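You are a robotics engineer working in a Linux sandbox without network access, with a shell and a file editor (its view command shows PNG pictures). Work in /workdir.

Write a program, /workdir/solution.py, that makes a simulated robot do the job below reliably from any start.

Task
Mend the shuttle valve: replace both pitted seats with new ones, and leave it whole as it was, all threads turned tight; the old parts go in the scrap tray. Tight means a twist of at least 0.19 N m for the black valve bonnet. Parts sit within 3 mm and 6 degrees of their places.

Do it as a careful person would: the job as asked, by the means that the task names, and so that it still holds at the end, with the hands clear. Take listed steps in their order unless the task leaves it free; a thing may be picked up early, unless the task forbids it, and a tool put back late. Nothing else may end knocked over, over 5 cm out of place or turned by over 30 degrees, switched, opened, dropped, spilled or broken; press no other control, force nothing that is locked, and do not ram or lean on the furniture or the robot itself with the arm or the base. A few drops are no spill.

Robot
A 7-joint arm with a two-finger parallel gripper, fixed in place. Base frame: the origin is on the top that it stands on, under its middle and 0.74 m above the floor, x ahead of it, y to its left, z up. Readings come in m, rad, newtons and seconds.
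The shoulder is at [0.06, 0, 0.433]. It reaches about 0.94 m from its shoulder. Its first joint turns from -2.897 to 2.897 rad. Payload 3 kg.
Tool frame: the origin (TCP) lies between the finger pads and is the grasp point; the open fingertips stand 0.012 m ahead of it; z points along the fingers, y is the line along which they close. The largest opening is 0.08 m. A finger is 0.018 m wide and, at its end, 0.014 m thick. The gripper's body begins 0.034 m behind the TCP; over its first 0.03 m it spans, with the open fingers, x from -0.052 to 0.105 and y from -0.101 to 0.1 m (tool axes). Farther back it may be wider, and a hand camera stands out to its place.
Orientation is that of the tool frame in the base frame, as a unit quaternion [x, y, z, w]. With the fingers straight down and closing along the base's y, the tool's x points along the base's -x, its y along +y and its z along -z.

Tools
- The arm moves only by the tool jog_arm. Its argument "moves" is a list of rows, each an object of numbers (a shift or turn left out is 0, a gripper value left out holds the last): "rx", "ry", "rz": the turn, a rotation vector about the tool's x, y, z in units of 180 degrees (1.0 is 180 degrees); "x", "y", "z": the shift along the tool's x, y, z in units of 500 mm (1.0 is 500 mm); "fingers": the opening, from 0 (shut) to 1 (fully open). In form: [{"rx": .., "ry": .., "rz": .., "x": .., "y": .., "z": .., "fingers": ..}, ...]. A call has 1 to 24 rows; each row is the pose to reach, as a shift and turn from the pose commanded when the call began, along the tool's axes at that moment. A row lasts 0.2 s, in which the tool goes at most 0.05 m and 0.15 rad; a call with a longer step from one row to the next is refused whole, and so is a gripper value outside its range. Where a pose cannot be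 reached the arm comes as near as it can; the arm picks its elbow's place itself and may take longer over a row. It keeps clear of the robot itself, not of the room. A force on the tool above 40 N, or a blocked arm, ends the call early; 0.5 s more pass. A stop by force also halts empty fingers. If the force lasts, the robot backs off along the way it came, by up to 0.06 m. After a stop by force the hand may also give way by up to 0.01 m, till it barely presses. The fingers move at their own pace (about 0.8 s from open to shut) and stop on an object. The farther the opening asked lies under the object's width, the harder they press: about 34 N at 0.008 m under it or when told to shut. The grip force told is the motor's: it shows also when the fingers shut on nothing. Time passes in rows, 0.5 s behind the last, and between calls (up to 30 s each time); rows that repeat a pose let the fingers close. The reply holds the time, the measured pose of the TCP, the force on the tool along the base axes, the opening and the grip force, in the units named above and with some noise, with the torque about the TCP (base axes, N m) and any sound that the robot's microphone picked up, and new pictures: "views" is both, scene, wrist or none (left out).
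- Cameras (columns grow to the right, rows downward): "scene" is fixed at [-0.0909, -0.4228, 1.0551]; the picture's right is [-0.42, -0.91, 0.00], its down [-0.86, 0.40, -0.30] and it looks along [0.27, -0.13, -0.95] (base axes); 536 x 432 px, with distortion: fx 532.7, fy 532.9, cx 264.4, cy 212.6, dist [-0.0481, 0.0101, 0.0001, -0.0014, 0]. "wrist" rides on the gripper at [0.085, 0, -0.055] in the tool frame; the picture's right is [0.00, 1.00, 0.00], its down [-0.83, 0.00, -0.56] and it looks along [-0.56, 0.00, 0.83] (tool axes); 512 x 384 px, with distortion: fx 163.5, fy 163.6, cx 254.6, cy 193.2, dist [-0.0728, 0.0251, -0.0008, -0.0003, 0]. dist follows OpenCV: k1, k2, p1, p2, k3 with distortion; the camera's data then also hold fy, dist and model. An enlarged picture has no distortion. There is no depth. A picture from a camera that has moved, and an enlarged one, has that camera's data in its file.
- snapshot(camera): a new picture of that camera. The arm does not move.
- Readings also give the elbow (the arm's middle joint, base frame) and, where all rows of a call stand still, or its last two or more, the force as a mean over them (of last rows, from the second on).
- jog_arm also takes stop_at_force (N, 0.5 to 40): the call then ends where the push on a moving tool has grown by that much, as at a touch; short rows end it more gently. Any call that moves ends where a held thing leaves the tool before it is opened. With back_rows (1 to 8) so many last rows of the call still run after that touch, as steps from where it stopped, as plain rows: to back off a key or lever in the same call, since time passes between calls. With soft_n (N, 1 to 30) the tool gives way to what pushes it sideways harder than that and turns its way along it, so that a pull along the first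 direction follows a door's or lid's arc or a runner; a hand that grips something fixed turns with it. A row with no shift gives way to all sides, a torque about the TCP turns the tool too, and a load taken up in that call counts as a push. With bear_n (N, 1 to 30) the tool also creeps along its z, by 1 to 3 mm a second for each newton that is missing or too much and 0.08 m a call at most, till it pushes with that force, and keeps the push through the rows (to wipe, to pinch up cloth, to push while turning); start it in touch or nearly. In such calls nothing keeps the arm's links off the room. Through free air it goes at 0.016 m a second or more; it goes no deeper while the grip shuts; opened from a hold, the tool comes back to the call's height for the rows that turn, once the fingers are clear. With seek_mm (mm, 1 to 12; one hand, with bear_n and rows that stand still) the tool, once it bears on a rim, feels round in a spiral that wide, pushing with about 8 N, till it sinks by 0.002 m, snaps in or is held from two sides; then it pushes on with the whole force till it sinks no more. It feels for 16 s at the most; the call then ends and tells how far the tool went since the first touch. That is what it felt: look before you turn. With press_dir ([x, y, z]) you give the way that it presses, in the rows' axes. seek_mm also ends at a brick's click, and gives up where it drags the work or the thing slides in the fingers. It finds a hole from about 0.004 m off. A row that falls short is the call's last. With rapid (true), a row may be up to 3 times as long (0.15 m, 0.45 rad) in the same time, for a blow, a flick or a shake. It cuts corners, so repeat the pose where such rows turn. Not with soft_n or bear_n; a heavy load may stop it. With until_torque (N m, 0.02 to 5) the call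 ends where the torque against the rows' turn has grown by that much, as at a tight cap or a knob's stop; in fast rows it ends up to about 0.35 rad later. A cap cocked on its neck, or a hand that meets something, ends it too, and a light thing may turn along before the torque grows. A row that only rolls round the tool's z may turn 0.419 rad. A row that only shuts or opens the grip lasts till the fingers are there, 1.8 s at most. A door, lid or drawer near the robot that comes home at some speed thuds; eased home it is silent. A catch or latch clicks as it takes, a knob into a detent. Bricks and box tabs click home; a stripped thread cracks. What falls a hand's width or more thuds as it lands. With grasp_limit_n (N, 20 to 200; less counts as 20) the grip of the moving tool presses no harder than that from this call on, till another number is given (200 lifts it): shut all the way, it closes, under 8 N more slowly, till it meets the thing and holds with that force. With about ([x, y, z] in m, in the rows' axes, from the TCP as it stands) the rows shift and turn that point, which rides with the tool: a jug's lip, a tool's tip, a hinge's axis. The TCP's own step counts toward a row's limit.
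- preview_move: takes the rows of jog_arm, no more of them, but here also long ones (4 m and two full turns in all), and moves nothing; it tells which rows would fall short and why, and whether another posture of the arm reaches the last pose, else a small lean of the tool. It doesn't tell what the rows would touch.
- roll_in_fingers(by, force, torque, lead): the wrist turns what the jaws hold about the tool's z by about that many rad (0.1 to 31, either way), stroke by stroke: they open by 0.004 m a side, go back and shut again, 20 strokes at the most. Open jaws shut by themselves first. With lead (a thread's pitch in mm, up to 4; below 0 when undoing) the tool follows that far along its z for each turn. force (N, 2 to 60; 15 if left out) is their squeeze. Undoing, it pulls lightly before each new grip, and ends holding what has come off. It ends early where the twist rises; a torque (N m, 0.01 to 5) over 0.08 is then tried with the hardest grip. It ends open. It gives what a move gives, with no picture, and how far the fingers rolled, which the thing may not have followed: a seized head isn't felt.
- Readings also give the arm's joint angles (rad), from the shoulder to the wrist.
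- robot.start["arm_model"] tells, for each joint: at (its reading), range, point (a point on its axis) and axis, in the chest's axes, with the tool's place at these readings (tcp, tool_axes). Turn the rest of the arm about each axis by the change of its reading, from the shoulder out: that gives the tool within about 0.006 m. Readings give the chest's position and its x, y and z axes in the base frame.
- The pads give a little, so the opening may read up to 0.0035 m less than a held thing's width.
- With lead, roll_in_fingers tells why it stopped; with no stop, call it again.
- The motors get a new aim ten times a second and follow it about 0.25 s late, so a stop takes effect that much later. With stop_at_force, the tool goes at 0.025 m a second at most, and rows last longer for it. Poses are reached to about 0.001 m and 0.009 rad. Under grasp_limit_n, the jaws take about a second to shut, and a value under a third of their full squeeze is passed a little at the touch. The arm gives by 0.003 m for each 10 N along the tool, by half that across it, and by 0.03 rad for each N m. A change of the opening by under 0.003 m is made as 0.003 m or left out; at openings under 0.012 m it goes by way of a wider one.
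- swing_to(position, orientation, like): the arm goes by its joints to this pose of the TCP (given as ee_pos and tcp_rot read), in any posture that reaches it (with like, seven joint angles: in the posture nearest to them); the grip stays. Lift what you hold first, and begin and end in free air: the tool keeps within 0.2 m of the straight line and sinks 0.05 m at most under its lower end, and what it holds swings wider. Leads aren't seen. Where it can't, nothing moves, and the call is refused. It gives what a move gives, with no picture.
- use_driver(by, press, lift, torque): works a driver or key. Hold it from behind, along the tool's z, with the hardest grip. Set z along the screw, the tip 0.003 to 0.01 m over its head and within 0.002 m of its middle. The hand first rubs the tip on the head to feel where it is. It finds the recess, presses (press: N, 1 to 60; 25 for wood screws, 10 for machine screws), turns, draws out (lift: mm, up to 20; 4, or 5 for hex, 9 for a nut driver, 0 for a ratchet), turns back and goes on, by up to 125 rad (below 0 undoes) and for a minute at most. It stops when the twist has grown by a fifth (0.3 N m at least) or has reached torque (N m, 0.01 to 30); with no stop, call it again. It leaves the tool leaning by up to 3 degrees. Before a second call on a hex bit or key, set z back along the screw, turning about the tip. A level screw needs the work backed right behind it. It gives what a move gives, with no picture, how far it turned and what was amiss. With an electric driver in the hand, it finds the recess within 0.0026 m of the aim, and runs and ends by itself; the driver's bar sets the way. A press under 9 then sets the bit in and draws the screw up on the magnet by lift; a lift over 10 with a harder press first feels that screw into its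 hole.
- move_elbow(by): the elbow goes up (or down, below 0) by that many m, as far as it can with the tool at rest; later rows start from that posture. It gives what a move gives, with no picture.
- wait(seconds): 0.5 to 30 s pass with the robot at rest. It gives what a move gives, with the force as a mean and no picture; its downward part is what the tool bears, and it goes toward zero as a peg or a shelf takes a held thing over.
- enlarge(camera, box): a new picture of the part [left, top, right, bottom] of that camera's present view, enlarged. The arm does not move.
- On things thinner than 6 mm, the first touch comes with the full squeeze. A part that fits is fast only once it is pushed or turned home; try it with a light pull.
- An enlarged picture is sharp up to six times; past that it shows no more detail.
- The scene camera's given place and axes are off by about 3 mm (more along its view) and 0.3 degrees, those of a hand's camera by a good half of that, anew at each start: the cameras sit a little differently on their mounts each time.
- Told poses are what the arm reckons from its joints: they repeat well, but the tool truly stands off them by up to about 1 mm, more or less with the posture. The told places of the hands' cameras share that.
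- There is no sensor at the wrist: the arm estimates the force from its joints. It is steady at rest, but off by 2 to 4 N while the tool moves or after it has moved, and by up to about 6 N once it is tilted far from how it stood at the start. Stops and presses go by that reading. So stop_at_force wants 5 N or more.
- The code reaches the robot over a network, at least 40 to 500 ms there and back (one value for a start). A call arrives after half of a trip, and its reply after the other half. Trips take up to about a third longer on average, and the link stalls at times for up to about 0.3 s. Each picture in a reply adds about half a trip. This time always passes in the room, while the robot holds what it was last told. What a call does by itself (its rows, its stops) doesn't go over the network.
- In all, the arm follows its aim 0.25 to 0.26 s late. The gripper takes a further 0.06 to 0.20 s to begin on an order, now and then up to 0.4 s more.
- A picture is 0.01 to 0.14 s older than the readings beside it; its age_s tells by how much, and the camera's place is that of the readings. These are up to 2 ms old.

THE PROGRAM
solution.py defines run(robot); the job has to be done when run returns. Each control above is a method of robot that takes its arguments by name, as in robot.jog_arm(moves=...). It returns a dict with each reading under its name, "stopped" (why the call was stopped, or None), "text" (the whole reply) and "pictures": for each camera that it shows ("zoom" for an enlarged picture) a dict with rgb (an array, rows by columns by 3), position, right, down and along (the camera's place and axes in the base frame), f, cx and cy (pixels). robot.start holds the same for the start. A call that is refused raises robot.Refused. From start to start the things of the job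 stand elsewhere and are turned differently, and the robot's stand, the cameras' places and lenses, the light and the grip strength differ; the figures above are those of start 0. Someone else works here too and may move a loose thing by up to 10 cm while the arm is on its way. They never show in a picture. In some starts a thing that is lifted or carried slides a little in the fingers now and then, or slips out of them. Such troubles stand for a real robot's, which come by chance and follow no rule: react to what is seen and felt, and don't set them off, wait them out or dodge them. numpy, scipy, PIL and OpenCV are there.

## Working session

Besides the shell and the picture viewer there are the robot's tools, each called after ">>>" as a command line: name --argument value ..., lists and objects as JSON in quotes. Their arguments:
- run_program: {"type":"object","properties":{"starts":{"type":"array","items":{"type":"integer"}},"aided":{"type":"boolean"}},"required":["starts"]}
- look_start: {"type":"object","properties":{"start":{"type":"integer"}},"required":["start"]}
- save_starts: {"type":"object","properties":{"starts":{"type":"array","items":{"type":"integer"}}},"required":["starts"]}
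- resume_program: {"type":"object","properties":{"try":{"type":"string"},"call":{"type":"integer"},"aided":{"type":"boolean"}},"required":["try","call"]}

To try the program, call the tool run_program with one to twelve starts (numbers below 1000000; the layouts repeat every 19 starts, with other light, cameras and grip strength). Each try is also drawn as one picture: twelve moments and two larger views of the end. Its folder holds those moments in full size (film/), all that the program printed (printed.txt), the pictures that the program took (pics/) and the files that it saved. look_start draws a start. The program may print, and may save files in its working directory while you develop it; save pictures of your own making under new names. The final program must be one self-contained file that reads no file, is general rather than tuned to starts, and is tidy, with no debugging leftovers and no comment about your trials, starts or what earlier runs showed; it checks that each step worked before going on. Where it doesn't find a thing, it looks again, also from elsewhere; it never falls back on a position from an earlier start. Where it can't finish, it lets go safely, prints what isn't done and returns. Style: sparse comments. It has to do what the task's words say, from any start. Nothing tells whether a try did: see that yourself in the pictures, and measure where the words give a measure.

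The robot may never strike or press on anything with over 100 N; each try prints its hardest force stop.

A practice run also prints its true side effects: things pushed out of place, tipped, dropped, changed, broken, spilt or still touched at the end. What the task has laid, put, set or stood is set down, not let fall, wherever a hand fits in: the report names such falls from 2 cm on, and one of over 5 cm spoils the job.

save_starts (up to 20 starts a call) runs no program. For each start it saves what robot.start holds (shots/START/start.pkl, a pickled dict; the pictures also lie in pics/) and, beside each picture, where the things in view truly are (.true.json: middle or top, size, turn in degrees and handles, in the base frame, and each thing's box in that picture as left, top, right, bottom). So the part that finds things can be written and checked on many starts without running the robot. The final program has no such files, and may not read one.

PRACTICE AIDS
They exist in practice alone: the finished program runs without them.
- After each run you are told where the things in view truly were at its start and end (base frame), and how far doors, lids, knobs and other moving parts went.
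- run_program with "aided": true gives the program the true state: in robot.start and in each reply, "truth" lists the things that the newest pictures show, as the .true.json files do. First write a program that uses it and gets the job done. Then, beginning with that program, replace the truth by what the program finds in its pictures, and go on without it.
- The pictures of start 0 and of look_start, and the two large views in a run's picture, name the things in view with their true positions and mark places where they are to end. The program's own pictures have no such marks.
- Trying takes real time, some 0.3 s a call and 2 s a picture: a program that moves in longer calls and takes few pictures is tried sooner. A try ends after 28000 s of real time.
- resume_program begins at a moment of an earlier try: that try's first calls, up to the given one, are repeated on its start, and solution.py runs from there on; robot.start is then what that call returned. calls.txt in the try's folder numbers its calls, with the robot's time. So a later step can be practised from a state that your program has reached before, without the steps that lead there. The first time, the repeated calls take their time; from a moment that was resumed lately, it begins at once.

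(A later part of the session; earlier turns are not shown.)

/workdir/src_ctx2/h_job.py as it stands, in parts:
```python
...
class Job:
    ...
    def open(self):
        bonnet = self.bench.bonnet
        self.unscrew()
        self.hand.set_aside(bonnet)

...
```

View /workdir/m_stack.png

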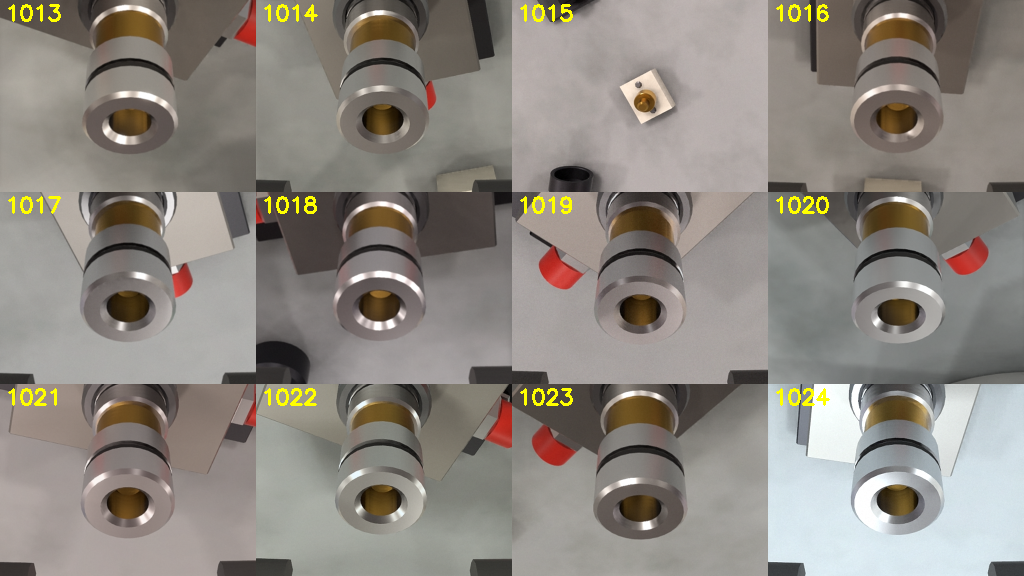

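```bash
cd /workdir && md5sum solution.py runs/058_start1024/solution.py && grep -c "open(\|pickle\|truth" solution.py; grep -n "^import\|^from" solution.py
```

```text
e1fd556870331d2ebd7fc055977e2944  solution.py
e1fd556870331d2ebd7fc055977e2944  runs/058_start1024/solution.py
0
2:import collections
3:import contextlib
4:import itertools
5:import math
7:import cv2
8:import numpy as np
9:from scipy import ndimage
10:from scipy.spatial import ConvexHull
11:from scipy.spatial.transform import Rotation
```

```bash
cd /workdir && md5sum solution.py final_058.py && python3 -m py_compile solution.py && echo compiled && wc -l solution.py && grep -nE "open\(|imread|np\.load|pickle|imwrite|truth|\.save\(" solution.py; echo "grep rc: $?"
```

```text
e1fd556870331d2ebd7fc055977e2944  solution.py
e1fd556870331d2ebd7fc055977e2944  final_058.py
compiled
1808 solution.py
grep rc: 1
```

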